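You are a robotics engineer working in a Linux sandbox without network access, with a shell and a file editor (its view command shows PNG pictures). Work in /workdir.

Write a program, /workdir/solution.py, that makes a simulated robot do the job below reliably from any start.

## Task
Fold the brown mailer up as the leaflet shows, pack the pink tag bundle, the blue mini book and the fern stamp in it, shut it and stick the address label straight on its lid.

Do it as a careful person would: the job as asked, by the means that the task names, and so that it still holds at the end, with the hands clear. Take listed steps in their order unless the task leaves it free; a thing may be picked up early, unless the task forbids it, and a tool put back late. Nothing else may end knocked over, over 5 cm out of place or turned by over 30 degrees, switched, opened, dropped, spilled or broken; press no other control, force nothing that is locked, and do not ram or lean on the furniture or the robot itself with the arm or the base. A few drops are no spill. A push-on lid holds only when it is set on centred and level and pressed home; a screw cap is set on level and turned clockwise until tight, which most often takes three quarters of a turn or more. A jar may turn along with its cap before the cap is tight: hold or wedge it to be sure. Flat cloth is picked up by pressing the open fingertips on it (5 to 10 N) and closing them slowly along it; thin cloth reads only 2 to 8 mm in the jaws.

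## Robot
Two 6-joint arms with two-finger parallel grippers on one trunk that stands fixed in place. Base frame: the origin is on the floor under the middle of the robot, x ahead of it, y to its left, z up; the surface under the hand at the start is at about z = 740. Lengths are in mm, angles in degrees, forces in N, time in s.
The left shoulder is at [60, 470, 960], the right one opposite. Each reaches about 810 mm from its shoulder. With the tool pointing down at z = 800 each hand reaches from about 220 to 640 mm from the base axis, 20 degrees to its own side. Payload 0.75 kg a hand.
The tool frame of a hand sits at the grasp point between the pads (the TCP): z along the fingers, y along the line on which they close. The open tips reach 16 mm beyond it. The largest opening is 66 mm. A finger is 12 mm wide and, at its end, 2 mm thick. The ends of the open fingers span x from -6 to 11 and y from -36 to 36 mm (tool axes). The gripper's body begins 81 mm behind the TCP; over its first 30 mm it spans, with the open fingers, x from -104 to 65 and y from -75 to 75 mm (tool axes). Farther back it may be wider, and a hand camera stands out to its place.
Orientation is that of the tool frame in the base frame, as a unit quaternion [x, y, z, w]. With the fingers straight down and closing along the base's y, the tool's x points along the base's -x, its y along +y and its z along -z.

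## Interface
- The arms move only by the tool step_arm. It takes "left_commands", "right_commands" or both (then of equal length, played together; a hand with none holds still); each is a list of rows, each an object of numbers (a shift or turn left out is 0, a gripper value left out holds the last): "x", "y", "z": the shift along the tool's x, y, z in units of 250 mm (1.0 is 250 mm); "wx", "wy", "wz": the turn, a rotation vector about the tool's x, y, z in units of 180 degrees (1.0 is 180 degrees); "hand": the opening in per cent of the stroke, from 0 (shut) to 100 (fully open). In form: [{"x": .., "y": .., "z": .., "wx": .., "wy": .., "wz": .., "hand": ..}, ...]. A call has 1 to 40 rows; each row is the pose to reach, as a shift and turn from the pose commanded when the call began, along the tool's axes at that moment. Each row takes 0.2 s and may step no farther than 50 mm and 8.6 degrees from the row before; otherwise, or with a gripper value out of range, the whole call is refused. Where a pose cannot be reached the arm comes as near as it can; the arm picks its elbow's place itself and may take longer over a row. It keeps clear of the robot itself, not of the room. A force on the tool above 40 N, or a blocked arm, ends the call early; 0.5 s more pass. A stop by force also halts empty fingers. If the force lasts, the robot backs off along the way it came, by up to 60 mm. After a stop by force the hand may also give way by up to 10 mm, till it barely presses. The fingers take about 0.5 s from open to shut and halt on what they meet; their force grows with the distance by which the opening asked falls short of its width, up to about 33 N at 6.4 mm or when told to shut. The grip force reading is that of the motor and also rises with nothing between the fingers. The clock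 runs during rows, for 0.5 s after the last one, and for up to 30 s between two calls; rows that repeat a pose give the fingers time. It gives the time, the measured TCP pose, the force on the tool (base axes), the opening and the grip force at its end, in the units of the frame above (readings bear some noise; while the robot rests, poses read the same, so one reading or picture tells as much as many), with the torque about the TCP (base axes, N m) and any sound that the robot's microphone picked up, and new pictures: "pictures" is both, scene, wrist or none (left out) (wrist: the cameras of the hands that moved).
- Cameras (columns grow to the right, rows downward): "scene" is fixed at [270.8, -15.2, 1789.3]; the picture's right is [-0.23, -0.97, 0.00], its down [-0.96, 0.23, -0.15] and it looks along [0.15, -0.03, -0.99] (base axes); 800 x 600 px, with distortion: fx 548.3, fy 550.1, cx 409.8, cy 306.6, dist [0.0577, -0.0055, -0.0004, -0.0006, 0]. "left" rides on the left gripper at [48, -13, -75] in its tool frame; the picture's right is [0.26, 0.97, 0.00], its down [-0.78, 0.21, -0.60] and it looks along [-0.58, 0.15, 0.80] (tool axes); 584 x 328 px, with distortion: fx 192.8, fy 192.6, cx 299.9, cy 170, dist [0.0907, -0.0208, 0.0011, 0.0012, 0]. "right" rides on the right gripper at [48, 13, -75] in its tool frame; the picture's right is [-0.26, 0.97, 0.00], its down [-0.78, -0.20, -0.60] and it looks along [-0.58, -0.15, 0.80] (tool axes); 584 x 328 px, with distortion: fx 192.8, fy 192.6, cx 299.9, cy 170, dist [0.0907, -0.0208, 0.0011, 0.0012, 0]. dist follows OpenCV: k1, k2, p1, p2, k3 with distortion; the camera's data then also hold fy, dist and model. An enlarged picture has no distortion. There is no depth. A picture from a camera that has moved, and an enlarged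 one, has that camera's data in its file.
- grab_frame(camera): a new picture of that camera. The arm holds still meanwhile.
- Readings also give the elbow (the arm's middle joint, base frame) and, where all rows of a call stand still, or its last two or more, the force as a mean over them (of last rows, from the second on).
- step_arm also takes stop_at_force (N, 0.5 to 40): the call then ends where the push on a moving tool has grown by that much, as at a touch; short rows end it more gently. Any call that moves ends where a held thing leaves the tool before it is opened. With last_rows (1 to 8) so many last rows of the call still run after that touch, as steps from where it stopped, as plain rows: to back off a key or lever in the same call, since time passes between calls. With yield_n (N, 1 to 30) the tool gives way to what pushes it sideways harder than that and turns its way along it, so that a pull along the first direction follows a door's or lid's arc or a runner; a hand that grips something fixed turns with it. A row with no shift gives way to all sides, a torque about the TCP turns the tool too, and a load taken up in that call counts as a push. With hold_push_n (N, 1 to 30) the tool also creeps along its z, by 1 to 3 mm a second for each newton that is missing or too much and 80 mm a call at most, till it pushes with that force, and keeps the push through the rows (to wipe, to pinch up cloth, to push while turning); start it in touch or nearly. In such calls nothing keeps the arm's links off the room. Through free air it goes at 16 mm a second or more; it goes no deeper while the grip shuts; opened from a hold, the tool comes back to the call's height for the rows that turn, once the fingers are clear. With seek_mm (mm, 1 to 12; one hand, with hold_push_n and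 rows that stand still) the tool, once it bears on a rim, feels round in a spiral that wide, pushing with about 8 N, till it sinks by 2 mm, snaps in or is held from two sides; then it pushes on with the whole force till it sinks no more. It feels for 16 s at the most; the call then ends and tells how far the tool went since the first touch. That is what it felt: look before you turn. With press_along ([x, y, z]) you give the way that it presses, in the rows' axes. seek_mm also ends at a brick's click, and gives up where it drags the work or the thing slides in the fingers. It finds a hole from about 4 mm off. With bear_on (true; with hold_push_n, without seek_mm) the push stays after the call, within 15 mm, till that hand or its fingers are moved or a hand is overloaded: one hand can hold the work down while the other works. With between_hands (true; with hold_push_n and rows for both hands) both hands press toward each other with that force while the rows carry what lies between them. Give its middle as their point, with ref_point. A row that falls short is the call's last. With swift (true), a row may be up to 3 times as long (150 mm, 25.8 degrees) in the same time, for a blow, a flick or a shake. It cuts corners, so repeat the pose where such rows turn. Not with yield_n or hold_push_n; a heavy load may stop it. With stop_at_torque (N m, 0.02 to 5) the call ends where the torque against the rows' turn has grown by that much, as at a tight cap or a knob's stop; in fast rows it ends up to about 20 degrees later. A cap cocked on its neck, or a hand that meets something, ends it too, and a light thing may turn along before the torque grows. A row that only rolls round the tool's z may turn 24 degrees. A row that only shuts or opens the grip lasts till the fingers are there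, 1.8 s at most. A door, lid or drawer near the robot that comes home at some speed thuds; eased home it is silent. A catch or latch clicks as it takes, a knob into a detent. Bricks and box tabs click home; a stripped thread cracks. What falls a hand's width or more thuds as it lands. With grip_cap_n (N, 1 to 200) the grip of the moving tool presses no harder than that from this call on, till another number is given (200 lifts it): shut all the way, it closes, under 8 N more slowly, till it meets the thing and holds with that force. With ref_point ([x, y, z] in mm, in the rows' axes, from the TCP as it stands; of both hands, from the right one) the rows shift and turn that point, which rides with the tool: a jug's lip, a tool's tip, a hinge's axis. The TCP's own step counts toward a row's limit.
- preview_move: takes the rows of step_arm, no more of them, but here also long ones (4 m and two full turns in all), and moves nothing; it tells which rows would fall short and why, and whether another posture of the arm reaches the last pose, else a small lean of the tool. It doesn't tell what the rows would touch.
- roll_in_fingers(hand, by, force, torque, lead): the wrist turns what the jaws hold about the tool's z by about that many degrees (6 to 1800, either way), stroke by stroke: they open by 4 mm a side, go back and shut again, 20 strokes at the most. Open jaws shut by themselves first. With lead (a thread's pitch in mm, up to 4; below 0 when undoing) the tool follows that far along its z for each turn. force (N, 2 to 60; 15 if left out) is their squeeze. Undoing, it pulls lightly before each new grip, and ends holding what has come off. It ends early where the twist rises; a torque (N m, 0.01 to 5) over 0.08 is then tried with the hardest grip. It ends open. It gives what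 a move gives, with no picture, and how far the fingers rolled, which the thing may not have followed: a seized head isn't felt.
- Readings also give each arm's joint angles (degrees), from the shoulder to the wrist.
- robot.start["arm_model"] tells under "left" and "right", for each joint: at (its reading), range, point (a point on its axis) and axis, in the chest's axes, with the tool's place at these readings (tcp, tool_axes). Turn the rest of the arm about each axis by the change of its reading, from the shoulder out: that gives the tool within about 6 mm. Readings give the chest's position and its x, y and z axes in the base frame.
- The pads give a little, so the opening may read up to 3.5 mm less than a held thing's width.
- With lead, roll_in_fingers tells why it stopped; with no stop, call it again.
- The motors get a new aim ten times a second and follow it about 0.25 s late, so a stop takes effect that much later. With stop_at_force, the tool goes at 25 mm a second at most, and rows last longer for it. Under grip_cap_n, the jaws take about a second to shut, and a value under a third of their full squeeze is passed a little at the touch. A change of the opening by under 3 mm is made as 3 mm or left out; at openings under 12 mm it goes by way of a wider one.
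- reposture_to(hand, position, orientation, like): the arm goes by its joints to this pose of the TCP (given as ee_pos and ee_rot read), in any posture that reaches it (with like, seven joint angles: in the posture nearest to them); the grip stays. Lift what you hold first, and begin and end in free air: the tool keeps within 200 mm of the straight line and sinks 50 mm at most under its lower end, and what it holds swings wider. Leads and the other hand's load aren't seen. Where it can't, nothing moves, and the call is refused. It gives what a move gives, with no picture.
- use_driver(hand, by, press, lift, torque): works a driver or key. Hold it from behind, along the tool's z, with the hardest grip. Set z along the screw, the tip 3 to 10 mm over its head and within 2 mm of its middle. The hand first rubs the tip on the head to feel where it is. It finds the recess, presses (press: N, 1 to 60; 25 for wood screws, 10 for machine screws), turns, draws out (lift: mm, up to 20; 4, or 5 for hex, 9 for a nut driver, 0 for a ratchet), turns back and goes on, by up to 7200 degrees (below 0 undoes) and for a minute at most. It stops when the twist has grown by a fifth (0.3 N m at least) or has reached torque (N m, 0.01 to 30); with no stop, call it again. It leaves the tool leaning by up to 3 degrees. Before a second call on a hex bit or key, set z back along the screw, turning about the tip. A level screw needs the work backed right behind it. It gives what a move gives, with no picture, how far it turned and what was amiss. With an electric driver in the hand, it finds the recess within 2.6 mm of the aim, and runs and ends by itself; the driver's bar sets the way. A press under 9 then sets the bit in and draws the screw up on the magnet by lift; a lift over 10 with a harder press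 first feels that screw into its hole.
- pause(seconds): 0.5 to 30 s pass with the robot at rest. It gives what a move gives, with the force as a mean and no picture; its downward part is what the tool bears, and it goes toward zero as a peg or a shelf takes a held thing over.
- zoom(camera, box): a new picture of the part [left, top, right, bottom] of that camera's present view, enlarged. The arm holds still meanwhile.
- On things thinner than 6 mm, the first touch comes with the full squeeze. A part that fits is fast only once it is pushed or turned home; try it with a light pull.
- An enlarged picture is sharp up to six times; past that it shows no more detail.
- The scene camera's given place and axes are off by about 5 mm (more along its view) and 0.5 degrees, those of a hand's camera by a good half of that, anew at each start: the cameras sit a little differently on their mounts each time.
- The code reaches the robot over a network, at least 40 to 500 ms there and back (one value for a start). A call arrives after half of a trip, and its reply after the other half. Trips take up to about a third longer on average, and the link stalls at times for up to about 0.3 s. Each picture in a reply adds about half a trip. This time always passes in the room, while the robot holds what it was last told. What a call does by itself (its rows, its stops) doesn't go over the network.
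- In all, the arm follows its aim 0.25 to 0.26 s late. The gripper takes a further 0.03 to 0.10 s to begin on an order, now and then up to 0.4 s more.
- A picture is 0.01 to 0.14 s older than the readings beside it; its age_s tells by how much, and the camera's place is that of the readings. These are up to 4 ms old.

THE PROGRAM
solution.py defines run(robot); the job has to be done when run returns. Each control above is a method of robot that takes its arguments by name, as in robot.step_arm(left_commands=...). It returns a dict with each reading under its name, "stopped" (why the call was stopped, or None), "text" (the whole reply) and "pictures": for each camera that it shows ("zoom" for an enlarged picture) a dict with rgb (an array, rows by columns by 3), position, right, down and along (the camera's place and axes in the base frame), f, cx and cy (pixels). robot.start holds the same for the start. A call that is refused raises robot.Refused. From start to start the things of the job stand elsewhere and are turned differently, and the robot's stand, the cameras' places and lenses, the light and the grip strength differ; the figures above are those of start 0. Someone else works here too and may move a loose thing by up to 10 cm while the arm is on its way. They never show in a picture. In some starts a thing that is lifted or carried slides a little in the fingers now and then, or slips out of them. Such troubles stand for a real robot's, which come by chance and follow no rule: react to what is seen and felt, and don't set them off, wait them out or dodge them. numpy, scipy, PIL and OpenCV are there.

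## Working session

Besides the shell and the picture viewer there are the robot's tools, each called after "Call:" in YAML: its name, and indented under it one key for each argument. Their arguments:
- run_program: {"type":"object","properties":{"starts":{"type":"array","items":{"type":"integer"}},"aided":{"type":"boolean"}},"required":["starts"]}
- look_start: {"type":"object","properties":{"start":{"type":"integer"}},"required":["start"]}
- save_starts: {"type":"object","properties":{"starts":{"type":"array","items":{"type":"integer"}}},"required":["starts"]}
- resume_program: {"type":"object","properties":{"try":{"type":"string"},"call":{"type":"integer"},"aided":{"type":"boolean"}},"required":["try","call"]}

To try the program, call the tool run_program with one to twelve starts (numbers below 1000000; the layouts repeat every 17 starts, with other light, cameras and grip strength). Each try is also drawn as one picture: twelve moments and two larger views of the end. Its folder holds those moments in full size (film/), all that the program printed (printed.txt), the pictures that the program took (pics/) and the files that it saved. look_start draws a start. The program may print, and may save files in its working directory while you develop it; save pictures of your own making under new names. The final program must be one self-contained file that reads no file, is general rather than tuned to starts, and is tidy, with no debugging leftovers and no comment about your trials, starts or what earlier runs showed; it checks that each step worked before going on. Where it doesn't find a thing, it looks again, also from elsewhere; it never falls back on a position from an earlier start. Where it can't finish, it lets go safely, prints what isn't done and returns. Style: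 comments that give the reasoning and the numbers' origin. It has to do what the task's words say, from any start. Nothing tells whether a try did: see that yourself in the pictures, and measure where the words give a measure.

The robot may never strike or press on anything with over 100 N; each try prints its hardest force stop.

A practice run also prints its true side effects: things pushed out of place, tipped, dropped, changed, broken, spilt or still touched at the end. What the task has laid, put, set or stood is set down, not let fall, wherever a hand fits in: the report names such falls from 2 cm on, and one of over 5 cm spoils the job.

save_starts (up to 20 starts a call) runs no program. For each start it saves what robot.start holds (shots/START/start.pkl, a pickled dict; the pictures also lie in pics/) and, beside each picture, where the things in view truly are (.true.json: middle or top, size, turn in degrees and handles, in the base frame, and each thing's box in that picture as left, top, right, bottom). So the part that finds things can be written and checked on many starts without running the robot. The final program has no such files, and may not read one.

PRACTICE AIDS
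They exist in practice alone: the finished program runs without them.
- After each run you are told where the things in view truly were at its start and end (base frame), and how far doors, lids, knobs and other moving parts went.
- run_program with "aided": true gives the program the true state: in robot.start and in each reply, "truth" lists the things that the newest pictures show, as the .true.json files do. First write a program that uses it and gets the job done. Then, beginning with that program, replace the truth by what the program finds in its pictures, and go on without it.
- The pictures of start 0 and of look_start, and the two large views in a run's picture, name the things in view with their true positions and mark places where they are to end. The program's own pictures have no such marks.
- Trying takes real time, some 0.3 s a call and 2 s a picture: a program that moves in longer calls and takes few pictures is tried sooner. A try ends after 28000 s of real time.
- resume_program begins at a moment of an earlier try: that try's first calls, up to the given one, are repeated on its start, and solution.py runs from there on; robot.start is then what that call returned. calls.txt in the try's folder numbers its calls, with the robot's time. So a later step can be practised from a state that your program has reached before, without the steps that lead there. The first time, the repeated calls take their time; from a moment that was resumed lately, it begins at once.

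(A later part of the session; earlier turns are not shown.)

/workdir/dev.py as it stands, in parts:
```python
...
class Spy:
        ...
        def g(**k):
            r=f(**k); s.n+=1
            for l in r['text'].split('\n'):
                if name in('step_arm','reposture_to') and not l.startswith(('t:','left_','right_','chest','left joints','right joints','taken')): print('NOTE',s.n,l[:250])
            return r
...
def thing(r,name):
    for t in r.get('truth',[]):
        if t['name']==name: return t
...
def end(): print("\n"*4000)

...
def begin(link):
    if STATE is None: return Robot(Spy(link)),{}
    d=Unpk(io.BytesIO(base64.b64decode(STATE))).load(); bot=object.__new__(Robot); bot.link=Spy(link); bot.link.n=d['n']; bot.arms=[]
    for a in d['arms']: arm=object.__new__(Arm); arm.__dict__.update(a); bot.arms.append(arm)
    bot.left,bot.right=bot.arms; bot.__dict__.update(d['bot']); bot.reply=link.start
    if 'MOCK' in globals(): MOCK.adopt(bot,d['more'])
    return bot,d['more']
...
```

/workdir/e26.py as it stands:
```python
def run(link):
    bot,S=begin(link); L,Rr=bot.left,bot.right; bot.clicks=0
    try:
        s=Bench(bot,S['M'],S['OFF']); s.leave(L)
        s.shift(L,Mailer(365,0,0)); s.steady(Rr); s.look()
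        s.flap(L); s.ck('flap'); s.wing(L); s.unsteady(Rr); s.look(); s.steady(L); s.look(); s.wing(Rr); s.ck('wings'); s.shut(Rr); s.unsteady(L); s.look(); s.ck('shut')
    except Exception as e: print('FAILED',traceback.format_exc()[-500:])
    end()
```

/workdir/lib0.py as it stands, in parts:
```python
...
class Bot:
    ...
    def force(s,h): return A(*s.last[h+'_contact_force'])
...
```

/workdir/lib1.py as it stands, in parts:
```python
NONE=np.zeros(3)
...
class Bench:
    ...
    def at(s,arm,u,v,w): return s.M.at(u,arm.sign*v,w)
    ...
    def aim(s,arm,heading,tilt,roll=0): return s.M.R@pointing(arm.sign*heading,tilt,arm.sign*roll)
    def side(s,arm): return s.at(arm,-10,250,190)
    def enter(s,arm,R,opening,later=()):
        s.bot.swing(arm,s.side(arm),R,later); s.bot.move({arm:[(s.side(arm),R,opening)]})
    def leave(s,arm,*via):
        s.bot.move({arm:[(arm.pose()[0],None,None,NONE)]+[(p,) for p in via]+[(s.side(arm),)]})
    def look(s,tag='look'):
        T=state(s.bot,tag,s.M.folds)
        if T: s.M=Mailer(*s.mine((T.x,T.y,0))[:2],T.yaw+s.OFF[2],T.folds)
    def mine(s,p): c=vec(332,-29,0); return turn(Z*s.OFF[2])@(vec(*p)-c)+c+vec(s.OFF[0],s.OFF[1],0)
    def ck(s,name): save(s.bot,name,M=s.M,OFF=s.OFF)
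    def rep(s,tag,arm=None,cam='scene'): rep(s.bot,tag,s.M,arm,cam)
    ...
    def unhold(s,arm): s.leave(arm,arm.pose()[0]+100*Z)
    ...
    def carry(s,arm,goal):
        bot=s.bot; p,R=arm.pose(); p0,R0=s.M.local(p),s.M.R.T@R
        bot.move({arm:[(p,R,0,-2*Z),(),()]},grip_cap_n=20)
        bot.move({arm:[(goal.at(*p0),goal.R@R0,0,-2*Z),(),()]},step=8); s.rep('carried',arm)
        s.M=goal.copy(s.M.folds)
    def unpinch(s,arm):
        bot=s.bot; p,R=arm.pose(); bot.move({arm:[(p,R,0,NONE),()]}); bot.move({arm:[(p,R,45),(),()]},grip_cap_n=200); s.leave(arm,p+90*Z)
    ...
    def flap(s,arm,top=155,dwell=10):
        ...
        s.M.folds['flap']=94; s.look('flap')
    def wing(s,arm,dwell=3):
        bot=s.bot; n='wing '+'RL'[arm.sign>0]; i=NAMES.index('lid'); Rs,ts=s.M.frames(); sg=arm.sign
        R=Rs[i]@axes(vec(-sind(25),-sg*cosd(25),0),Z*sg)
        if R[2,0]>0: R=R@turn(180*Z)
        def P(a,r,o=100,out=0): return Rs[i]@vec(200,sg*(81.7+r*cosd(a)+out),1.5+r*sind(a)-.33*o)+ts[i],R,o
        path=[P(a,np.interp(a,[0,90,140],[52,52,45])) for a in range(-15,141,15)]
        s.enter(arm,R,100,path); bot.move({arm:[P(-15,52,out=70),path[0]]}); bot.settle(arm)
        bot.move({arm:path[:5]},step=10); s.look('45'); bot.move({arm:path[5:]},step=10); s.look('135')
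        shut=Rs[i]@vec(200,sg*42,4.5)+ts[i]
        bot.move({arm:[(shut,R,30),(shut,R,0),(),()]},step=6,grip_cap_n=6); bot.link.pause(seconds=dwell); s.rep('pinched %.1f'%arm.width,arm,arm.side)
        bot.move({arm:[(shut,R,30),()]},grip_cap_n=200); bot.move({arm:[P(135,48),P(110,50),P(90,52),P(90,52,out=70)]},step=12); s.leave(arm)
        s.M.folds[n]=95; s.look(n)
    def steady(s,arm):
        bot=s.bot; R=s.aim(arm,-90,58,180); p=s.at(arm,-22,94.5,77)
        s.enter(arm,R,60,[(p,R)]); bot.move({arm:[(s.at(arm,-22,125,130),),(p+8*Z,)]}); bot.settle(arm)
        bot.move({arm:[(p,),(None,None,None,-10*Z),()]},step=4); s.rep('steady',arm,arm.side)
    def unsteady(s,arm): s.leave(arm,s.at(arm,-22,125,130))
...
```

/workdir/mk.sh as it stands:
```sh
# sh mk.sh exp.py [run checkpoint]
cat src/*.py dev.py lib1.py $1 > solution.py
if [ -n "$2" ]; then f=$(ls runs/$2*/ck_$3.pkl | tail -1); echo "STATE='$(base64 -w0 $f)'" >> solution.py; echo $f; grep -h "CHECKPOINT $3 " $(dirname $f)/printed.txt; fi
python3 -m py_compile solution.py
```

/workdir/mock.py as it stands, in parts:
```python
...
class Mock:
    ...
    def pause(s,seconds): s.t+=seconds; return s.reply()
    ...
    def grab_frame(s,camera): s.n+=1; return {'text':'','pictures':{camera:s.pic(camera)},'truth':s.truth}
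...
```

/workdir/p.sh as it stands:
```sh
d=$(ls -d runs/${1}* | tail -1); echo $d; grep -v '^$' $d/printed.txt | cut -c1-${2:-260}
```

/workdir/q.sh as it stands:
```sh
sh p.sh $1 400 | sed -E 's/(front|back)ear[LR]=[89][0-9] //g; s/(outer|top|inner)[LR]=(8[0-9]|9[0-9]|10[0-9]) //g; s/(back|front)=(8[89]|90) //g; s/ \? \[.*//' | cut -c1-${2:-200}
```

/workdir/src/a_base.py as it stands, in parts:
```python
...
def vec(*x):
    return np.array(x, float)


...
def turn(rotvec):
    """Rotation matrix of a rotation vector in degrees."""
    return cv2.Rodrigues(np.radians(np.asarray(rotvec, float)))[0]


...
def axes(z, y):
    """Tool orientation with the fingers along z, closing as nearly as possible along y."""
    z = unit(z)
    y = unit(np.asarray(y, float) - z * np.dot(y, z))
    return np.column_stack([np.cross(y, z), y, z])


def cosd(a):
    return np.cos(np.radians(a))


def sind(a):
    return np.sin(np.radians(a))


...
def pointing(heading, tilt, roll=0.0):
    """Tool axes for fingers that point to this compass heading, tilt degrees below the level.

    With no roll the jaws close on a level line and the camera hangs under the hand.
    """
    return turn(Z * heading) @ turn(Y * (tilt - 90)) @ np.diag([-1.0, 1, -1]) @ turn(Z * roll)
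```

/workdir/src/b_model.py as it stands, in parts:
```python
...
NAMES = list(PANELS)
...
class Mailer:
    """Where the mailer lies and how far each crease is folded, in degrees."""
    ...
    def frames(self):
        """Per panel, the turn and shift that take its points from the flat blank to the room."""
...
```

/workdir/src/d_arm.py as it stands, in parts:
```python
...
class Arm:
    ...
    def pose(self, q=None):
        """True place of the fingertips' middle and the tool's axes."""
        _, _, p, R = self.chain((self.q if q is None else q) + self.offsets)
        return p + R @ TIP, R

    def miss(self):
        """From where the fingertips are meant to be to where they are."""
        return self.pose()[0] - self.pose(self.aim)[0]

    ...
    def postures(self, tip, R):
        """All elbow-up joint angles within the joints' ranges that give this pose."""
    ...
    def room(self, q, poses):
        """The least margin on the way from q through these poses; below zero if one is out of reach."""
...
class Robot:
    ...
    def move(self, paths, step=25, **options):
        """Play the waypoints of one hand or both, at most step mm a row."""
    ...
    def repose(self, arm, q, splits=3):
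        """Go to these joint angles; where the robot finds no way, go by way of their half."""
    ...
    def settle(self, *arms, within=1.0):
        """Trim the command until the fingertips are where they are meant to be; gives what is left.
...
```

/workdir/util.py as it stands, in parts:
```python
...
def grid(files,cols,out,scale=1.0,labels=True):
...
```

```bash
cd /workdir && python3 - <<'E'
s=open('lib1.py').read()
a=s.index("    def wing(s,arm"); b=s.index("    def steady(")
s=s[:a]+'''    def wing(s,arm,dwell=3):
        bot=s.bot; n='wing '+'RL'[arm.sign>0]; i=NAMES.index('lid'); Rs,ts=s.M.frames(); sg=arm.sign
        R=Rs[i]@axes(vec(-sind(25),-sg*cosd(25),0),Z*sg)
        if R[2,0]>0: R=R@turn(180*Z)
        def P(a,r,o=100,out=0,f=0,lead=0): return Rs[i]@vec(194,sg*(81.7+r*cosd(a)+out),1.5+lead+r*sind(a)-.33*o)+ts[i],R,o,f*Rs[i]@vec(0,-sg*sind(a),cosd(a))
        path=[P(a,np.interp(a,[0,60,90,140],[52,54,50,45]),f=np.interp(a,[-15,15,140],[0,.8,1.2]),lead=np.interp(a,[-15,15,60,100],[0,7,7,0])) for a in range(-15,141,15)]
        s.enter(arm,R,100,path); bot.move({arm:[P(-15,52,out=70),path[0]]}); bot.settle(arm)
        bot.move({arm:path[:5]},step=10); s.rep('45',arm,arm.side); s.look('45'); bot.move({arm:path[5:8]},step=10); s.rep('90',arm,arm.side); bot.move({arm:path[8:]},step=10); s.look('135')
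        shut=Rs[i]@vec(194,sg*42,4.5)+ts[i]
        bot.move({arm:[(shut,R,30,NONE),(shut,R,0),(),()]},step=6,grip_cap_n=6); bot.link.pause(seconds=dwell); s.rep('pinched %.1f'%arm.width,arm,arm.side)
        bot.move({arm:[(shut,R,30),()]},grip_cap_n=200); bot.move({arm:[P(135,48),P(110,50),P(90,52),P(90,52,out=70)]},step=12); s.leave(arm)
        s.M.folds[n]=95; s.look(n)
'''+s[b:]
s+='''    def lab(s,tag,cams=('right','scene')):
        T=None
        for c in cams: r=s.bot.link.grab_frame(camera=c); T=thing(r,'address label') or T
        a=s.bot.right; print(s.bot.link.n,tag,'w %.1f'%a.width,'tip',a.pose()[0].round(),'err',a.miss(),'F',a.force.round(),T and {k:v for k,v in T.items() if k not in('name','box')})
    def peel(s,arm,c,h,beta=30,psi=35):
        bot=s.bot; d=turn(Z*h)@X; best=None
        def H(h,beta,roll): R0=pointing(h,beta,roll); return turn(R0[:,1]*np.sign(R0[2,1])*psi)@R0
        p=c-31*d
        for roll in (90,-90):
            R=H(h,beta,roll)
            for q in arm.postures(p-50*R[:,2]+80*Z,R):
                r=arm.room(q,[(p,R),(p+100*Z,R),(s.M.at(-30,-20,130),H(s.M.yaw,38,roll)),(s.M.at(-30,-20,80),H(s.M.yaw,38,roll))])
                if best is None or r>best[0]: best=r,q,roll
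        r,q,roll=best; print('room',r,q,roll); R=H(h,beta,roll); s.H=lambda beta:H(s.M.yaw,beta,roll)
        bot.repose(arm,q); bot.move({arm:[(p-50*R[:,2]+80*Z,R,45),(p-50*d,)]}); bot.settle(arm); s.lab('before')
        bot.move({arm:[(p,)]},step=8); bot.settle(arm); s.lab('around')
        bot.move({arm:[(p,R,0),(),(),(),()]},grip_cap_n=10); s.lab('gripped')
        for part in ((5,10,20),(30,45,63),(75,90,110)):
            bot.move({arm:[(c+(-18+min(k,63)-(13+k)*cosd(33))*d+(13+k)*sind(33)*Z,) for k in part]},step=4); s.lab('peel %d'%part[-1])
    def stick(s,arm,other,v=-20):
        bot=s.bot; R=s.H(38); top=76.5; at=lambda u,w:s.M.at(u,v,top+w)
        bot.move({arm:[(arm.pose(arm.aim)[0]+30*Z,),(at(-14,95),R)]},step=15); bot.settle(arm); s.lab('over')
        for a in (45,38,28,16,5):
            bot.move({arm:[(at(46-76*cosd(min(a,38)),76*sind(a)),)]},step=4); bot.settle(arm); s.lab('down %d'%a)
        Ro=s.aim(other,-90,60,0); p=at(22,3); s.enter(other,Ro,0,[(p,Ro)]); bot.move({other:[(p+70*Z,),(p+10*Z,)]}); bot.settle(other)
        bot.move({other:[(p-2*Z,),(None,None,None,-5*Z),()]},step=4); s.lab('pressed',('right','left'))
        bot.move({arm:[(None,None,15),(),()]},grip_cap_n=200); s.lab('opened',('right','left'))
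        for u in (-40,-50,-80): bot.move({arm:[(at(u,9),)]},step=3); s.lab('out %d'%u,('right','left'))
        bot.move({arm:[(at(-90,60),),(s.side(arm),)]})
        for u in (0,-20,-38,38):
            q=at(u,3); bot.move({other:[(None,None,None,NONE),(other.pose()[0]+15*Z,),(q+12*Z,),(q-2*Z,),(None,None,None,-5*Z),()]},step=6); s.lab('dab %d'%u,('left',))
        s.unhold(other); s.lab('done',('scene',))
'''
open('lib1.py','w').write(s)
open('e27.py','w').write('''def run(link):
    bot,S=begin(link); L,Rr=bot.left,bot.right; bot.clicks=0
    try:
        s=Bench(bot,S['M'],S['OFF'])
        s.wing(L); s.unsteady(Rr); s.look(); s.steady(L); s.look(); s.wing(Rr); s.ck('wings'); s.shut(Rr); s.unsteady(L); s.look(); s.ck('shut')
        s.peel(Rr,s.mine((380,-379,815)),25+s.OFF[2]); s.stick(Rr,L)
    except Exception as e: print('FAILED',traceback.format_exc()[-500:])
    end()
''')
E
sh mk.sh e27.py 044 flap; python3 mock.py 16 | grep -v '@332' | cut -c1-150 | grep -v 'tip \['
```

```text
runs/044_start16/ck_flap.pkl
CHECKPOINT flap call 807
CHECKPOINT wings call 865
CHECKPOINT shut call 911
room 24.313101199631888 [ -36.     3.   144.3 -112.7  -74.4  145.4] 90
MOCK call 964 right platform [190. -98. 836.]
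start 16 t 163 calls 170
```

```bash
cd /workdir && sed -i 's/for u in (-40,-50,-80)/for u in (-40,-50,-60)/; s/(at(-90,60),),(s.side(arm),)/(at(-68,60),),(s.side(arm)+50*Z+60*X,)/' lib1.py && sh mk.sh e27.py 044 flap; python3 mock.py 16 | grep -v '@332' | cut -c1-150 | grep -v 'tip \['
```

```text
runs/044_start16/ck_flap.pkl
CHECKPOINT flap call 807
CHECKPOINT wings call 865
CHECKPOINT shut call 911
room 24.313101199631888 [ -36.     3.   144.3 -112.7  -74.4  145.4] 90
FAILED ; s.stick(Rr,L)
                                                   ~~~~~~~^^^^^^
  File "solution.py", line 1077, in stick
    bot.move({arm:[(at(-68,60),),(s.side(arm)+50*Z+60*X,)]})
    ~~~~~~~~^^^^^^^^^^^^^^^^^^^^^^^^^^^^^^^^^^^^^^^^^^^^^^^^
  File "solution.py", line 438, in move
    rows = self.plan(paths, step)
  File "solution.py", line 431, in plan
    raise Failed('the %s hand cannot reach %s' % (arm.side, np.round(goal[arm][0])))
Failed: the right hand cannot reach [ 417. -245.  980.]

start 16 t 138 calls 159
```

```bash
cd /workdir && sed -i 's/(at(-68,60),),(s.side(arm)+50\*Z+60\*X,)/(at(-68,50),),(s.M.at(-50,-150,130),)/' lib1.py && sh mk.sh e27.py 044 flap; python3 mock.py 16 | grep -v '@332' | cut -c1-150 | grep -v 'tip \['
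```

```text
runs/044_start16/ck_flap.pkl
CHECKPOINT flap call 807
CHECKPOINT wings call 865
CHECKPOINT shut call 911
room 24.313101199631888 [ -36.     3.   144.3 -112.7  -74.4  145.4] 90
start 16 t 161 calls 170
```

Call:
resume_program:
  try: "044_start16"
  call: 807
  aided: true

```text
start 16: the program ran to its end; ended at 1457 s after 206 calls; force stops 0; side effects: none; picture: runs/045_start16/film.png
truly, at the start (base frame, mm): brown mailer middle [332.0, -29.0, 741.0], turned -87.0 degrees; pink tag bundle middle [447.0, 401.0, 748.0], turned -108.0 degrees; brown mailer inside top [336.0, -29.0, 743.0], turned -87.0 degrees; blue mini book middle [540.0, 340.0, 748.0], turned 75.0 degrees; fern stamp middle [297.0, 290.0, 748.0], turned -36.0 degrees; address label middle [380.0, -379.0, 815.0], turned -65.0 degrees; brown mailer back wall middle [430.0, -23.0, 741.0], turned to -0.0 degrees (shut 90.0, open 0.0); brown mailer front wall middle [234.0, -35.0, 741.0], turned to 0.0 degrees (shut 90.0, open 0.0); brown mailer right outer wall middle [339.0, -159.0, 741.0], turned to 0.0 degrees (shut 90.0, open 0.0); brown mailer right back ear middle [435.0, -141.0, 741.0], turned to 0.0 degrees (shut 90.0, open 0.0); brown mailer right front ear middle [242.0, -152.0, 741.0], turned to -0.0 degrees (shut 90.0, open 0.0); brown mailer left outer wall middle [324.0, 101.0, 741.0], turned to 0.0 degrees (shut 90.0, open 0.0); brown mailer right wall top middle [342.0, -199.0, 741.0], turned to 0.0 degrees (shut 90.0, open 0.0); brown mailer left back ear middle [421.0, 94.0, 741.0], turned to 0.0 degrees (shut 90.0, open 0.0); brown mailer left front ear middle [228.0, 83.0, 741.0], turned to -0.0 degrees (shut 90.0, open 0.0);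 brown mailer lid middle [526.0, -18.0, 741.0], turned to -0.0 degrees (shut 90.0, open 0.0)
truly, at the end (base frame, mm): brown mailer middle [285.0, -5.0, 742.0], turned -118.0 degrees; pink tag bundle middle [286.0, -3.0, 751.0], turned 152.0 degrees; brown mailer inside top [288.0, -7.0, 743.0], turned -118.0 degrees; blue mini book middle [289.0, -3.0, 767.0], turned -28.0 degrees; address label middle [283.0, -27.0, 840.0], turned -119.0 degrees; brown mailer right lid wing middle [242.0, -105.0, 844.0], turned to -11.8 degrees (shut 90.0, open 0.0); brown mailer right wall top middle [243.0, -85.0, 814.0], turned to 94.8 degrees (shut 90.0, open 0.0); brown mailer right outer wall middle [241.0, -88.0, 778.0], turned to 89.6 degrees (shut 90.0, open 0.0); brown mailer right inner wall middle [244.0, -81.0, 778.0], turned to 84.6 degrees (shut 90.0, open 0.0); brown mailer tuck flap middle [237.0, 20.0, 831.0], turned to 104.4 degrees (shut 90.0, open 0.0); brown mailer lid middle [290.0, -8.0, 839.0], turned to 65.7 degrees (shut 90.0, open 0.0); brown mailer front wall middle [230.0, 24.0, 778.0], turned to 89.4 degrees (shut 90.0, open 0.0); brown mailer left wall top middle [326.0, 75.0, 815.0], turned to 80.8 degrees (shut 90.0, open 0.0); brown mailer back wall middle [339.0, -34.0, 778.0], turned to 90.1 degrees (shut 90.0, open 0.0); brown mailer left outer wall middle [328.0, 78.0, 778.0], turned to 89.7 degrees (shut 90.0, open 0.0); label feeder middle [414.0, -363.0, 777.0], turned -65.0 degrees
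truly, parts that move: brown mailer back wall turns from 90 (shut) to 0 (open) degrees: -0 at the start, -0 to 91.1 on the way, 90.1 at the end; brown mailer front wall turns from 90 (shut) to 0 (open) degrees: 0 at the start, 0 to 89.5 on the way, 89.4 at the end; brown mailer right outer wall turns from 90 (shut) to 0 (open) degrees: 0 at the start, 0 to 89.9 on the way, 89.6 at the end; brown mailer right back ear turns from 90 (shut) to 0 (open) degrees: 0 at the start, 0 to 89.6 on the way, 89.6 at the end; brown mailer right front ear turns from 90 (shut) to 0 (open) degrees: -0 at the start, -0 to 89.6 on the way, 89.5 at the end; brown mailer left outer wall turns from 90 (shut) to 0 (open) degrees: 0 at the start, 0 to 89.8 on the way, 89.7 at the end; brown mailer right wall top turns from 90 (shut) to 0 (open) degrees: 0 at the start, 0 to 94.8 on the way, 94.8 at the end; brown mailer left back ear turns from 90 (shut) to 0 (open) degrees: 0 at the start, 0 to 89.6 on the way, 89.6 at the end
```

```bash
cd /workdir; sh q.sh 045 250
```

```text
runs/045_start16
815 45  tip [ 57. 122. 133.] err [ 2.3  2.9 -1.2] F [ 6.  0. -3.] wingL=40 @373,1,743 y-1 t1
818 45 back=91 wingL=41 @373,1 y0
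820 90  tip [ 51.  78. 135.] err [-1.  -0.8 -0.6] F [-4.  5.  2.] flap=91 lid=-4 wingL=93 @373,1,743 y0 t1
824 135 front=91 lid=-8 flap=91 wingL=134 @373,1 y-1
827 pinched 7.9  tip [ 67.  39. 134.] err [ 1.3 -1.4  0.3] F [-1.  1.  2.] flap=91 lid=-4 wingL=172 @375,0,741 y-2 t0
833 wing L lid=-6 flap=91 @375,0 y-2
837 look front=91 lid=-4 flap=91 wingL=101 @375,0 y-2
845 steady  tip [-25.  98.  71.] err [-3.   3.1 -5.6] F [1. 1. 9.] flap=91 lid=-6 wingL=101 @375,0,741 y-2 t0
848 look lid=-6 flap=91 wingL=101 @375,0 y-2
855 45  tip [  55. -117.  136.] err [-1.6  2.6  1. ] F [ 6.  2. -4.] back=91 flap=91 wingL=100 wingR=8 @355,-8,742 y-14 t0
858 45 back=91 flap=91 wingL=100 wingR=8 @355,-8 y-14
860 90  tip [ 82. -56. 136.] err [-1.  1. -0.] F [-3. -4.  2.] back=91 flap=91 wingL=100 wingR=6 @343,-8,741 y-20 t0
864 135 back=91 lid=-3 flap=91 wingL=100 wingR=5 @342,-8 y-20
867 pinched 0.2  tip [105.   2. 132.] err [ 1.7  2.8 -1.9] F [-1. -1.  2.] back=91 flap=91 lid=-3 wingL=100 wingR=5 @342,-8,741 y-20 t0
873 wing R back=91 lid=-3 flap=91 wingL=100 wingR=5 @341,-9 y-21
CHECKPOINT wings call 873
883 behind back=91 flap=114 wingL=100 wingR=5 @341,-9 y-21
887 25 back=91 lid=19 flap=100 wingL=100 wingR=5 @336,-7 y-21
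894 50 back=91 lid=51 flap=91 wingL=100 wingR=-6 @336,-7 y-22
898 tucked back=91 lid=55 flap=114 wingL=100 wingR=-8 @332,-5 y-21
902 66 back=91 lid=69 flap=114 wingL=100 wingR=-14 @332,-5 y-21
906 66 free back=91 lid=66 flap=105 wingL=100 wingR=-11 @328,-6 y-21
910 88 back=91 lid=89 flap=91 wingL=100 wingR=-25 @314,-7 y-23
912 press 3  tip [-66. -34.  73.] err [0.6 1.  1.8] F [2. 5. 2.] back=91 flap=91 lid=89 wingL=100 wingR=-26 @300,-8,742 y-28 t0
914 press 8  tip [-68. -37.  73.] err [-1.9 -1.5  1.2] F [2. 1. 4.] back=91 flap=91 lid=89 wingL=100 wingR=-26 @297,-9,741 y-28 t0
916 press 15  tip [-69. -37.  73.] err [-2.7 -2.2  1.6] F [ 2. -3. 15.] back=91 flap=91 lid=89 wingL=100 wingR=-26 @296,-9,741 y-28 t0
921 shut back=91 lid=66 flap=105 wingL=100 wingR=-12 @296,-10 y-28
925 look back=91 lid=66 flap=105 wingL=100 wingR=-12 @296,-10 y-28
CHECKPOINT shut call 925
room 16.87637307253982 [ -36.     3.   144.3 -112.7  -74.4  145.4] 90
932 before w 29.9 tip [ 310. -410.  814.] err [ 0.  -0.9 -0.6] F [-0. -1. -3.] {'centre': [380.0, -379.0, 815.0], 'size': [60.0, 90.0, 0.0], 'yaw': -65.0, 'tilt': 0, 'foot_top_z': [814.0, 816.0]}
938 around w 29.9 tip [ 353. -387.  815.] err [-1.6  0.4  0.4] F [ 2.  0. -2.] {'centre': [380.0, -379.0, 815.0], 'size': [60.0, 90.0, 0.0], 'yaw': -65.0, 'tilt': 0, 'foot_top_z': [814.0, 816.0]}
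941 gripped w 0.0 tip [ 354. -386.  821.] err [-0.7  1.2  6.3] F [0. 2. 7.] {'centre': [381.0, -379.0, 822.0], 'size': [60.0, 90.0, 0.0], 'yaw': -65.0, 'tilt': 0, 'foot_top_z': [815.0, 830.0]}
944 peel 20 w 0.0 tip [ 356. -382.  832.] err [-4.   3.  -1.1] F [ 0.  0. -5.] {'centre': [382.0, -375.0, 828.0], 'size': [60.0, 90.0, 0.0], 'yaw': -64.0, 'tilt': 15, 'foot_top_z': [815.0, 841.0]}
947 peel 63 w 0.0 tip [ 365. -381.  855.] err [-1.2  0.7 -1. ] F [-2.  0. -4.] {'centre': [387.0, -376.0, 840.0], 'size': [60.0, 90.0, 0.0], 'yaw': -65.0, 'tilt': 34, 'foot_top_z': [815.0, 864.0]}
950 peel 110 w 0.0 tip [ 328. -398.  883.] err [-2.1  1.2  0.8] F [ 2. -1. -4.] {'centre': [349.0, -393.0, 866.0], 'size': [60.0, 90.0, 0.0], 'yaw': -64.0, 'tilt': 37, 'foot_top_z': [840.0, 891.0]}
956 over w 0.0 tip [272. -18. 912.] err [ 0.4 -0.4  0.4] F [ 0. -5.  1.] {'centre': [293.0, -34.0, 890.0], 'size': [60.0, 90.0, 0.0], 'yaw': -119.0, 'tilt': 44, 'foot_top_z': [859.0, 921.0]}
962 down 45 w 0.0 tip [271. -18. 870.] err [-0.3 -0.1  0.2] F [-1.  1.  3.] {'centre': [295.0, -34.0, 851.0], 'size': [60.0, 90.0, 0.0], 'yaw': -118.0, 'tilt': 40, 'foot_top_z': [822.0, 879.0]}
965 down 38 w 0.0 tip [271. -18. 864.] err [-0.2  0.1  0.3] F [ 0. -1.  3.] {'centre': [297.0, -35.0, 847.0], 'size': [60.0, 90.0, 0.0], 'yaw': -118.0, 'tilt': 35, 'foot_top_z': [821.0, 872.0]}
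971 down 28 w 0.0 tip [264. -13. 853.] err [-1.1  1.7  0.5] F [-0. -3.  4.] {'centre': [291.0, -31.0, 841.0], 'size': [60.0, 90.0, 0.0], 'yaw': -118.0, 'tilt': 24, 'foot_top_z': [820.0, 862.0]}
NOTE 972 right hand out of reach, approached as far as the arm can: row 2 (row 2: the arm would meet the robot's body; short by 4.0 mm and 0.0 degrees)
NOTE 973 right hand out of reach, approached as far as the arm can: row 1 (row 1: the arm would meet the robot's body; short by 8.0 mm and 0.0 degrees)
976 down 16 w 0.0 tip [264. -13. 854.] err [ 4.2 -0.8 16.7] F [ 1. -4.  4.] {'centre': [291.0, -31.0, 841.0], 'size': [60.0, 90.0, 0.0], 'yaw': -118.0, 'tilt': 26, 'foot_top_z': [820.0, 862.0]}
NOTE 977 right hand out of reach, approached as far as the arm can: row 3 (row 3: the arm would meet the robot's body; short by 4.0 mm and 0.0 degrees)
NOTE 978 right hand out of reach, approached as far as the arm can: row 2 (row 2: the arm would meet the robot's body; short by 5.0 mm and 0.0 degrees)
981 down 5 w 0.0 tip [263. -12. 854.] err [ 6.1 -1.7 31.1] F [ 1. -3.  4.] {'centre': [291.0, -31.0, 841.0], 'size': [60.0, 90.0, 0.0], 'yaw': -118.0, 'tilt': 26, 'foot_top_z': [820.0, 862.0]}
990 pressed w 0.0 tip [264. -14. 852.] err [ 6.5 -3.7 28.6] F [ 1. -2.  4.] {'centre': [289.0, -32.0, 839.0], 'size': [60.0, 90.0, 0.0], 'yaw': -119.0, 'tilt': 49, 'foot_top_z': [817.0, 860.0]}
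993 opened w 9.9 tip [263. -13. 853.] err [ 6.  -2.2 29.6] F [ 2. -4.  5.] {'centre': [290.0, -32.0, 837.0], 'size': [60.0, 90.0, 0.0], 'yaw': -119.0, 'tilt': 37, 'foot_top_z': [816.0, 858.0]}
996 out -40 w 9.9 tip [253. -10. 855.] err [ 5.2 -4.1 29.6] F [ 1. -6.  2.] {'centre': [288.0, -31.0, 834.0], 'size': [60.0, 90.0, 0.0], 'yaw': -119.0, 'tilt': 29, 'foot_top_z': [816.0, 852.0]}
999 out -50 w 9.9 tip [244.  -5. 854.] err [ 4.7 -3.5 28.7] F [ 0. -6.  1.] {'centre': [283.0, -28.0, 823.0], 'size': [60.0, 90.0, 0.0], 'yaw': -119.0, 'tilt': 14, 'foot_top_z': [816.0, 830.0]}
1002 out -60 w 9.9 tip [234.  -1. 855.] err [ 4.3 -4.6 29.5] F [ 1. -6.  2.] {'centre': [283.0, -28.0, 823.0], 'size': [60.0, 90.0, 0.0], 'yaw': -119.0, 'tilt': 14, 'foot_top_z': [816.0, 829.0]}
1005 dab 0 w 9.9 tip [ 185. -122.  901.] err [ 5.2 -4.8 31.4] F [-0.  5. -3.] {'centre': [270.0, -20.0, 816.0], 'size': [60.0, 90.0, 0.0], 'yaw': -123.0, 'tilt': 0, 'foot_top_z': [816.0, 817.0]}
1007 dab -20 w 9.9 tip [ 185. -122.  901.] err [ 5.2 -4.8 31.4] F [ 0.  5. -3.] {'centre': [269.0, -18.0, 816.0], 'size': [60.0, 90.0, 0.0], 'yaw': -122.0, 'tilt': 0, 'foot_top_z': [816.0, 817.0]}
1009 dab -38 w 9.9 tip [ 185. -122.  901.] err [ 5.2 -4.8 31.4] F [-1.  5. -4.] {'centre': [269.0, -17.0, 816.0], 'size': [60.0, 90.0, 0.0], 'yaw': -122.0, 'tilt': 0, 'foot_top_z': [816.0, 817.0]}
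1011 dab 38 w 9.9 tip [ 185. -122.  901.] err [ 5.2 -4.8 31.4] F [ 1.  6. -2.] {'centre': [279.0, -25.0, 824.0], 'size': [60.0, 90.0, 0.0], 'yaw': -119.0, 'tilt': 7, 'foot_top_z': [818.0, 830.0]}
1013 done w 9.9 tip [ 185. -122.  901.] err [ 5.2 -4.8 31.4] F [ 0.  5. -3.] {'centre': [283.0, -27.0, 840.0], 'size': [60.0, 90.0, 0.0], 'yaw': -119.0, 'tilt': 24, 'foot_top_z': [821.0, 859.0]}
```

```bash
cd /workdir && python3 - <<'E'
from util import *
import glob
fs=sorted(glob.glob('runs/045_start16/pics/*_right.png'),key=lambda f:int(f.split('/')[-1].split('_')[0]))
grid(fs[-17:-1],4,'view/g.png',0.8)
E
```

```text
(no output)
```

View /workdir/view/g.png

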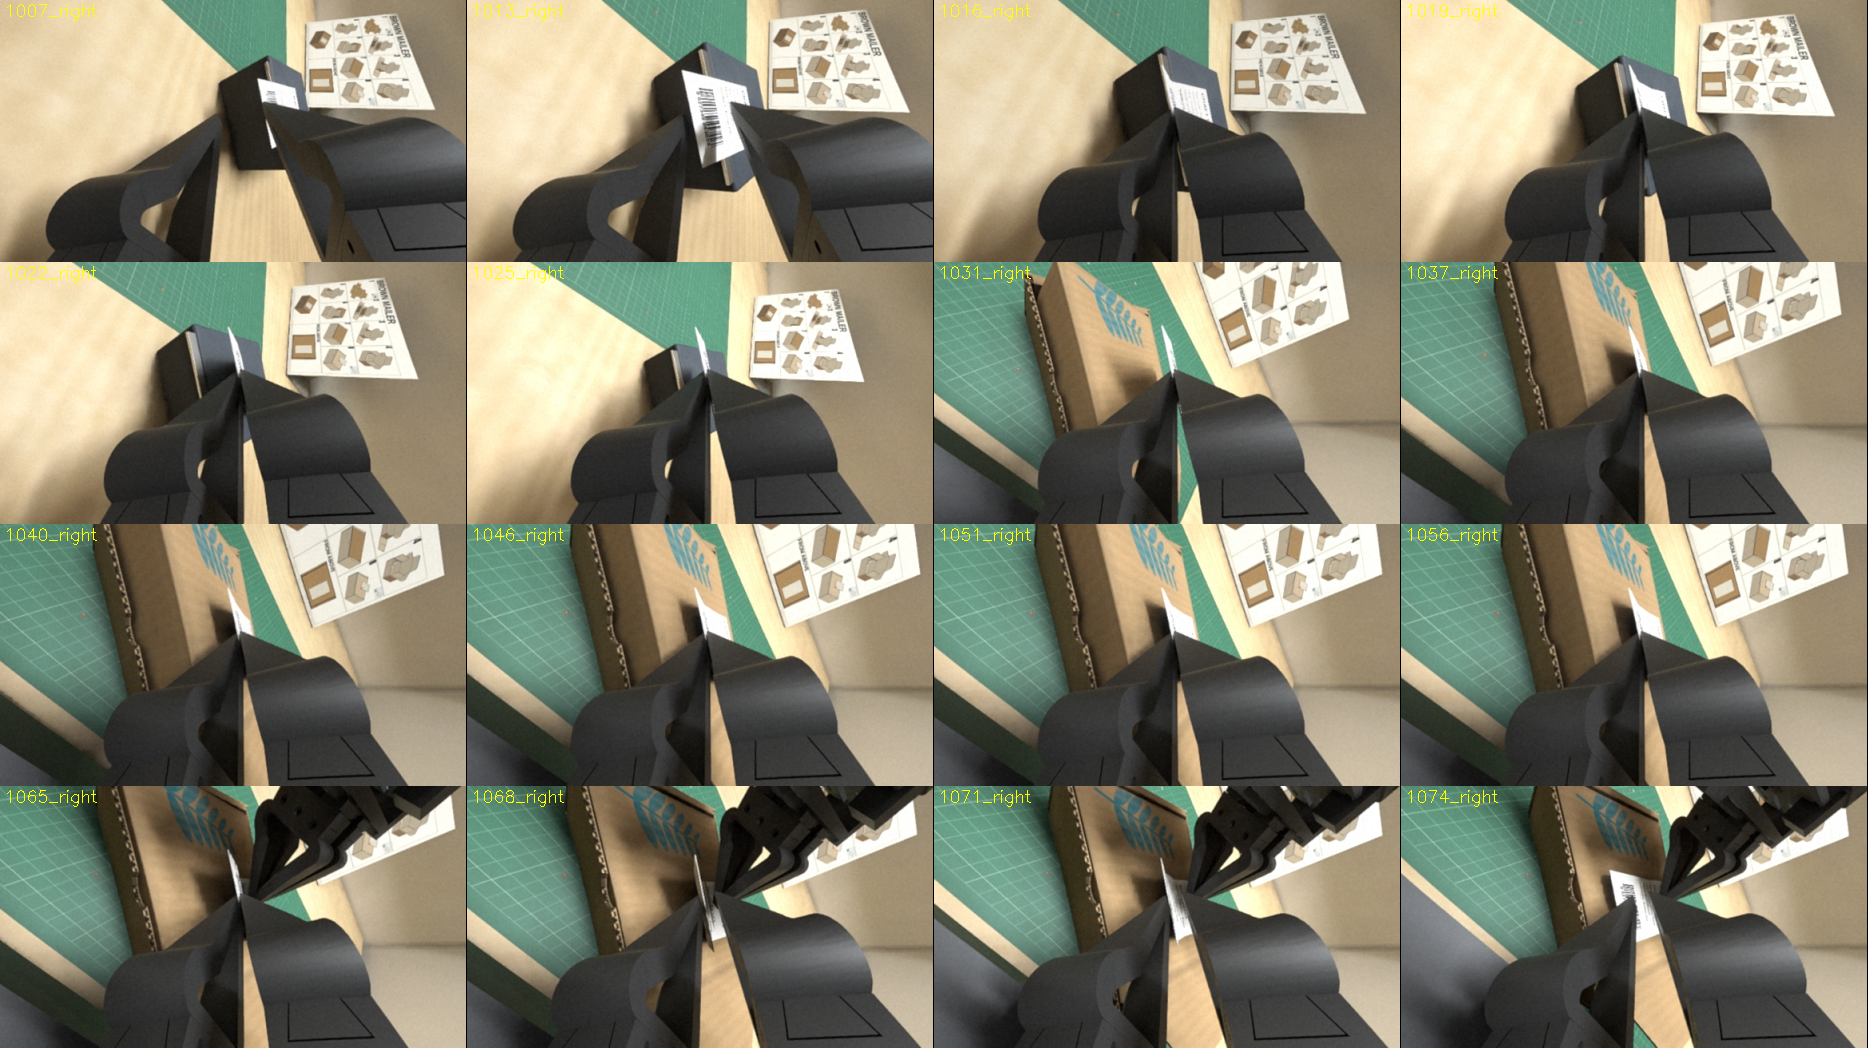

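```bash
cd /workdir && python3 - <<'E'
s=open('lib1.py').read()
s=s.replace("p=s.at(arm,-22,94.5,77)","p=s.at(arm,-22,91,77)").replace("p=c-31*d","p=c-34*d").replace("(-18+min(k,63)-(13+k)*cosd(33))*d+(13+k)*sind(33)*Z","(-18+min(k,63)-(16+k)*cosd(33))*d+(16+k)*sind(33)*Z").replace("at(46-76*cosd(min(a,38)),76*sind(a))","at(46-79*cosd(min(a,38)),79*sind(a))")
s+='''    def clamp(s,arm,goal=None):
        bot=s.bot; R=s.aim(arm,-90,55,180); p=s.at(arm,-61.5,36,54)
        s.enter(arm,R,50,[(p,R)]); bot.move({arm:[(p+70*Z,),(p,)]}); bot.settle(arm)
        bot.move({arm:[(p,R,0),(),(),()]},grip_cap_n=25)
        if goal: s.carry(arm,goal)
        bot.move({arm:[(None,None,None,-10*Z),()]}); s.rep('clamp %.1f'%arm.width,arm,arm.side)
    def unclamp(s,arm): s.unpinch(arm)
'''
open('lib1.py','w').write(s)
open('e27.py','w').write('''def run(link):
    bot,S=begin(link); L,Rr=bot.left,bot.right; bot.clicks=0
    try:
        s=Bench(bot,S['M'],S['OFF']); s.leave(L); s.clamp(Rr,Mailer(375,0,0)); s.look()
        s.flap(L); s.wing(L); s.unclamp(Rr); s.look(); s.clamp(L); s.look(); s.wing(Rr); s.unclamp(L); s.look(); s.ck('wings')
        s.steady(L); s.look(); s.shut(Rr); s.unsteady(L); s.look(); s.ck('shut')
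        s.peel(Rr,s.mine((380,-379,815)),25+s.OFF[2]); s.stick(Rr,L); s.look()
    except Exception as e: print('FAILED',traceback.format_exc()[-500:])
    end()
''')
E
sh mk.sh e27.py 043 packed; python3 mock.py 16 | grep -v '@332' | cut -c1-150 | grep -v 'tip \['
```

```text
runs/043_start16/ck_packed.pkl
CHECKPOINT packed call 759
room 22.80813546002077 [ 15.4  21.6 100.3  86.2  69.5  67.6]
CHECKPOINT wings call 855
CHECKPOINT shut call 909
room 24.23927827320489 [ -36.7    2.8  144.6 -113.2  -74.7  145.2] 90
start 16 t 227 calls 219
```

Call:
resume_program:
  try: "043_start16"
  call: 759
  aided: true

```text
start 16: the program ran to its end; ended at 1464 s after 266 calls; force stops 0; side effects: none; picture: runs/046_start16/film.png
truly, at the start (base frame, mm): brown mailer middle [332.0, -29.0, 741.0], turned -87.0 degrees; pink tag bundle middle [447.0, 401.0, 748.0], turned -108.0 degrees; brown mailer inside top [336.0, -29.0, 743.0], turned -87.0 degrees; blue mini book middle [540.0, 340.0, 748.0], turned 75.0 degrees; fern stamp middle [297.0, 290.0, 748.0], turned -36.0 degrees; address label middle [380.0, -379.0, 815.0], turned -65.0 degrees; brown mailer back wall middle [430.0, -23.0, 741.0], turned to -0.0 degrees (shut 90.0, open 0.0); brown mailer front wall middle [234.0, -35.0, 741.0], turned to 0.0 degrees (shut 90.0, open 0.0); brown mailer right outer wall middle [339.0, -159.0, 741.0], turned to 0.0 degrees (shut 90.0, open 0.0); brown mailer right back ear middle [435.0, -141.0, 741.0], turned to 0.0 degrees (shut 90.0, open 0.0); brown mailer right front ear middle [242.0, -152.0, 741.0], turned to -0.0 degrees (shut 90.0, open 0.0); brown mailer left outer wall middle [324.0, 101.0, 741.0], turned to 0.0 degrees (shut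 90.0, open 0.0); brown mailer right wall top middle [342.0, -199.0, 741.0], turned to 0.0 degrees (shut 90.0, open 0.0); brown mailer left back ear middle [421.0, 94.0, 741.0], turned to 0.0 degrees (shut 90.0, open 0.0); brown mailer left front ear middle [228.0, 83.0, 741.0], turned to -0.0 degrees (shut 90.0, open 0.0); brown mailer lid middle [526.0, -18.0, 741.0], turned to -0.0 degrees (shut 90.0, open 0.0)
truly, at the end (base frame, mm): brown mailer middle [362.0, -8.0, 741.0], turned -95.0 degrees; pink tag bundle middle [362.0, -6.0, 751.0], turned 176.0 degrees; address label middle [361.0, -28.0, 829.0], turned -95.0 degrees; brown mailer right wall top middle [355.0, -98.0, 815.0], turned to 80.7 degrees (shut 90.0, open 0.0); brown mailer right lid wing middle [352.0, -85.0, 800.0], turned to 100.5 degrees (shut 90.0, open 0.0); brown mailer right front ear middle [320.0, -95.0, 777.0], turned to 89.6 degrees (shut 90.0, open 0.0); brown mailer right outer wall middle [354.0, -102.0, 778.0], turned to 89.7 degrees (shut 90.0, open 0.0); brown mailer right inner wall middle [355.0, -94.0, 780.0], turned to 98.7 degrees (shut 90.0, open 0.0); brown mailer tuck flap middle [304.0, -4.0, 806.0], turned to 100.0 degrees (shut 90.0, open 0.0); brown mailer lid middle [364.0, -8.0, 827.0], turned to 77.2 degrees (shut 90.0, open 0.0); brown mailer front wall middle [300.0, -3.0, 778.0], turned to 89.3 degrees (shut 90.0, open 0.0); brown mailer left wall top middle [370.0, 81.0, 815.0], turned to 80.5 degrees (shut 90.0, open 0.0); brown mailer back wall middle [423.0, -13.0, 778.0], turned to 91.0 degrees (shut 90.0, open 0.0); brown mailer left lid wing middle [364.0, 69.0, 800.0], turned to 100.1 degrees (shut 90.0, open 0.0); brown mailer left outer wall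 middle [370.0, 85.0, 778.0], turned to 89.7 degrees (shut 90.0, open 0.0); label feeder middle [414.0, -363.0, 777.0], turned -65.0 degrees
truly, parts that move: brown mailer back wall turns from 90 (shut) to 0 (open) degrees: -0 at the start, -0 to 91.1 on the way, 91 at the end; brown mailer front wall turns from 90 (shut) to 0 (open) degrees: 0 at the start, 0 to 91 on the way, 89.3 at the end; brown mailer right outer wall turns from 90 (shut) to 0 (open) degrees: 0 at the start, 0 to 89.7 on the way, 89.7 at the end; brown mailer right back ear turns from 90 (shut) to 0 (open) degrees: 0 at the start, 0 to 89.6 on the way, 89.6 at the end; brown mailer right front ear turns from 90 (shut) to 0 (open) degrees: -0 at the start, -0 to 89.6 on the way, 89.6 at the end; brown mailer left outer wall turns from 90 (shut) to 0 (open) degrees: 0 at the start, 0 to 89.7 on the way, 89.7 at the end; brown mailer right wall top turns from 90 (shut) to 0 (open) degrees: 0 at the start, 0 to 80.7 on the way, 80.7 at the end; brown mailer left back ear turns from 90 (shut) to 0 (open) degrees: 0 at the start, 0 to 89.6 on the way, 89.6 at the end
```

```bash
cd /workdir && sh q.sh 046 250 | sed -E "s/'size': \[60.0, 90.0, 0.0\], //; s/'(centre|yaw|tilt|foot_top_z)': //g; s/\.0\b//g" | cut -c1-170; python3 - <<'E'
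from util import *
import glob,cv2
d='runs/046_start16/'
print(sorted(glob.glob(d+'film/*')))
E
```

```text
runs/046_start16
770 carried  tip [-82. -70.  53.] err [-1.   0.4  0.3] F [ 4.  6. -2.] lid=-6 @375,-4,741 y0 t0
772 clamp 2.4  tip [-65. -38.  52.] err [-1.6 -1.4 -0. ] F [2. 5. 4.] lid=-6 @374,-5,742 y0 t0
775 look lid=-6 @374,-5 y0
room 23.432914747841185 [ 15.7  20.  103.   87.2  68.4  66.6]
782 flap gripped 1.8  tip [ 78.  62. 240.] err [-2.4 -0.3  1. ] F [-2.  0.  0.] lid=-4 @374,-5,742 y0 t0
791 flap bent lid=-4 flap=152 wingL=-7 @376,-7 y-1
797 flap lid=-5 @376,-6 y0
805 45  tip [ 57. 123. 134.] err [ 1.5  3.  -0.4] F [ 7. -1. -4.] back=91 front=91 wingL=40 @375,-6,744 y0 t2
808 45 front=91 back=91 wingL=41 @375,-6 y0
810 90  tip [ 50.  83. 138.] err [-0.3  0.9  2.1] F [-6.  5.  2.] flap=92 lid=-3 wingL=91 @375,-6,742 y0 t0
814 135 lid=-8 flap=92 wingL=130 @376,-7 y0
817 pinched 7.9  tip [ 65.  43. 136.] err [-0.2 -0.3  1.9] F [-3.  2.  2.] flap=92 lid=-4 wingL=172 @376,-7,741 y-1 t0
823 wing L lid=-6 @376,-8 y-1
829 look front=91 lid=-4 flap=92 wingL=100 @376,-8 y-1
838 clamp 2.2  tip [-63.  40.  52.] err [-1.1  4.4 -1.8] F [ 2. -4.  3.] lid=-6 wingL=100 @373,-7,742 y-1 t0
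841 look lid=-6 wingL=100 @373,-7 y-1
848 45  tip [  57. -123.  132.] err [ 1.7 -3.5 -3. ] F [ 6. -0. -4.] front=91 wingL=100 wingR=39 @373,-7,744 y-2 t2
851 45 front=91 back=91 wingL=100 wingR=39 @373,-7 y-2
853 90  tip [ 49. -82. 134.] err [-0.8 -1.  -1.5] F [-5. -5.  2.] flap=92 lid=-3 wingR=94 @373,-7,742 y-2 t0
857 135 lid=-6 flap=92 wingR=139 @373,-7 y-2
860 pinched 8.1  tip [ 65. -39. 132.] err [ 0.3  2.  -1.9] F [-4. -2.  2.] flap=92 lid=-4 wingR=172 @373,-7,742 y-2 t0
866 wing R lid=-10 wingL=100 @373,-7 y-2
872 look front=91 back=91 lid=-13 wingL=100 wingR=101 @373,-6 y-2
CHECKPOINT wings call 872
880 steady  tip [-24.  92.  75.] err [-2.4  0.5 -2.2] F [ 4. -4. 14.] flap=92 lid=-6 wingL=100 @373,-6,742 y-2 t0
883 look lid=-6 flap=92 wingL=100 @373,-6 y-2
893 behind flap=114 wingL=100 wingR=101 @373,-6 y-2
897 25 back=91 lid=16 flap=100 wingL=100 @373,-6 y-2
904 50 back=91 lid=51 flap=92 wingL=100 @373,-6 y-2
908 tucked back=91 lid=50 flap=114 wingL=100 @371,-7 y-3
912 66 back=91 lid=68 flap=112 wingL=100 @371,-7 y-3
916 66 free back=91 lid=66 flap=105 wingL=100 @371,-7 y-3
920 88 back=91 lid=87 flap=93 wingL=100 @370,-7 y-3
922 press 3  tip [-65. -39.  69.] err [ 1.8 -3.7 -2.6] F [ 1. -1.  4.] back=91 flap=91 lid=91 wingL=100 @370,-7,742 y-4 t0
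924 press 8  tip [-65. -39.  69.] err [ 1.8 -3.7 -2.6] F [ 1. -2. 11.] back=91 flap=91 lid=91 wingL=100 @370,-7,741 y-4 t0
926 press 15  tip [-66. -39.  69.] err [ 0.9 -3.9 -2.9] F [ 0. -4. 17.] back=91 flap=91 lid=91 wingL=100 wingR=101 @370,-7,741 y-4 t0
931 shut back=91 lid=77 flap=100 wingL=100 wingR=101 @370,-7 y-4
935 look back=91 lid=77 flap=100 wingL=100 @370,-7 y-4
CHECKPOINT shut call 935
room 23.346418988463256 [ -36.7    2.8  144.6 -113.2  -74.7  145.2] 90
942 before w 29.9 tip [ 308. -411.  815.] err [0.5 0.1 0.3] F [-1.  1. -2.] {[380, -379, 815], -65, 0, [814, 816]}
948 around w 29.9 tip [ 354. -390.  816.] err [ 2.  -0.9  0.8] F [ 2. -0.  3.] {[380, -379, 815], -65, 0, [814, 816]}
951 gripped w 3.5 tip [ 353. -389.  818.] err [ 1.  -0.3  2.6] F [-1. -1.  6.] {[380, -379, 820], -65, 0, [815, 824]}
954 peel 20 w 0 tip [ 357. -386.  835.] err [-0.1  0.5  0.1] F [ 2. -1. -5.] {[383, -377, 829], -65, 17, [815, 843]}
957 peel 63 w 0 tip [ 365. -384.  857.] err [ 1.  -0.7 -0.8] F [-2.  0. -5.] {[387, -378, 841], -65, 36, [815, 866]}
960 peel 110 w 0 tip [ 328. -401.  884.] err [ 0.2 -0.9  0. ] F [ 4. -0. -4.] {[349, -394, 866], -65, 36, [840, 892]}
964 over w 0 tip [352. -21. 911.] err [ 0.6  0.  -0.4] F [ 3.  7. -2.] {[378, -28, 890], -94, 44, [860, 921]}
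969 down 45 w 0 tip [350. -21. 873.] err [ 0.7 -0.1  0.6] F [ 3.  6. -4.] {[375, -28, 852], -94, 44, [821, 882]}
975 down 38 w 0 tip [350. -21. 866.] err [0.6 0.7 1.1] F [ 2.  5. -2.] {[378, -27, 847], -94, 39, [819, 875]}
981 down 28 w 0 tip [342. -19. 856.] err [0.4 1.6 2.8] F [-2. -6.  2.] {[374, -26, 842], -94, 29, [820, 865]}
985 down 16 w 0 tip [336. -21. 838.] err [ 0.4 -0.3  0. ] F [1. 0. 2.] {[370, -28, 833], -95, 7, [819, 847]}
991 down 5 w 0 tip [332. -21. 823.] err [-0.6 -0.5 -0.1] F [-3. -4.  4.] {[368, -27, 822], -94, 2, [813, 832]}
999 pressed w 0 tip [334. -20. 823.] err [ 0.9  0.5 -0.4] F [-2. -4.  4.] {[368, -27, 822], -94, 2, [813, 832]}
1002 opened w 9.9 tip [334. -19. 823.] err [ 0.6  1.1 -0.6] F [-2. -1.  3.] {[367, -27, 820], -94, 2, [813, 827]}
1005 out -40 w 9.9 tip [323. -20. 823.] err [-3.1  0.3 -2. ] F [ 2.  4. -5.] {[366, -27, 817], -94, 2, [813, 822]}
1008 out -50 w 9.9 tip [314. -20. 824.] err [-1.7 -0.6 -1.1] F [ 2.  5. -5.] {[365, -27, 814], -94, 2, [813, 816]}
1011 out -60 w 9.9 tip [304. -20. 823.] err [-1.9 -0.8 -2.2] F [ 2.  5. -4.] {[365, -27, 814], -94, 2, [813, 816]}
1014 dab 0 w 9.9 tip [ 308. -150.  871.] err [-1.2 -0.5  0.7] F [ 2.  5. -4.] {[365, -27, 814], -94, 2, [812, 816]}
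1016 dab -20 w 9.9 tip [ 308. -150.  871.] err [-1.2 -0.5  0.7] F [ 1.  4. -4.] {[364, -27, 814], -94, 2, [812, 816]}
1018 dab -38 w 9.9 tip [ 308. -150.  871.] err [-1.2 -0.5  0.7] F [ 1.  5. -3.] {[359, -27, 814], -95, 2, [812, 816]}
1020 dab 38 w 9.9 tip [ 308. -150.  871.] err [-1.2 -0.5  0.7] F [ 1.  4. -3.] {[360, -28, 814], -95, 2, [812, 816]}
1022 done w 9.9 tip [ 308. -150.  871.] err [-1.2 -0.5  0.7] F [ 2.  5. -3.] {[361, -28, 829], -95, 12, [819, 838]}
1025 look back=91 lid=77 flap=100 wingL=100 wingR=100 @362,-8 y-5
['runs/046_start16/film/00_1155s.png', 'runs/046_start16/film/01_1209s.png', 'runs/046_start16/film/02_1248s.png', 'runs/046_start16/film/03_1282s.png', 'runs/046_start16/film/04_1320s.png', 'runs/046_start16/film/05_1342s.png', 'runs/046_start16/film/06_1353s.png', 'runs/046_start16/film/07_1376s.png', 'runs/046_start16/film/08_1390s.png', 'runs/046_start16/film/09_1406s.png', 'runs/046_start16/film/10_1421s.png', 'runs/046_start16/film/11_1464s.png']
```

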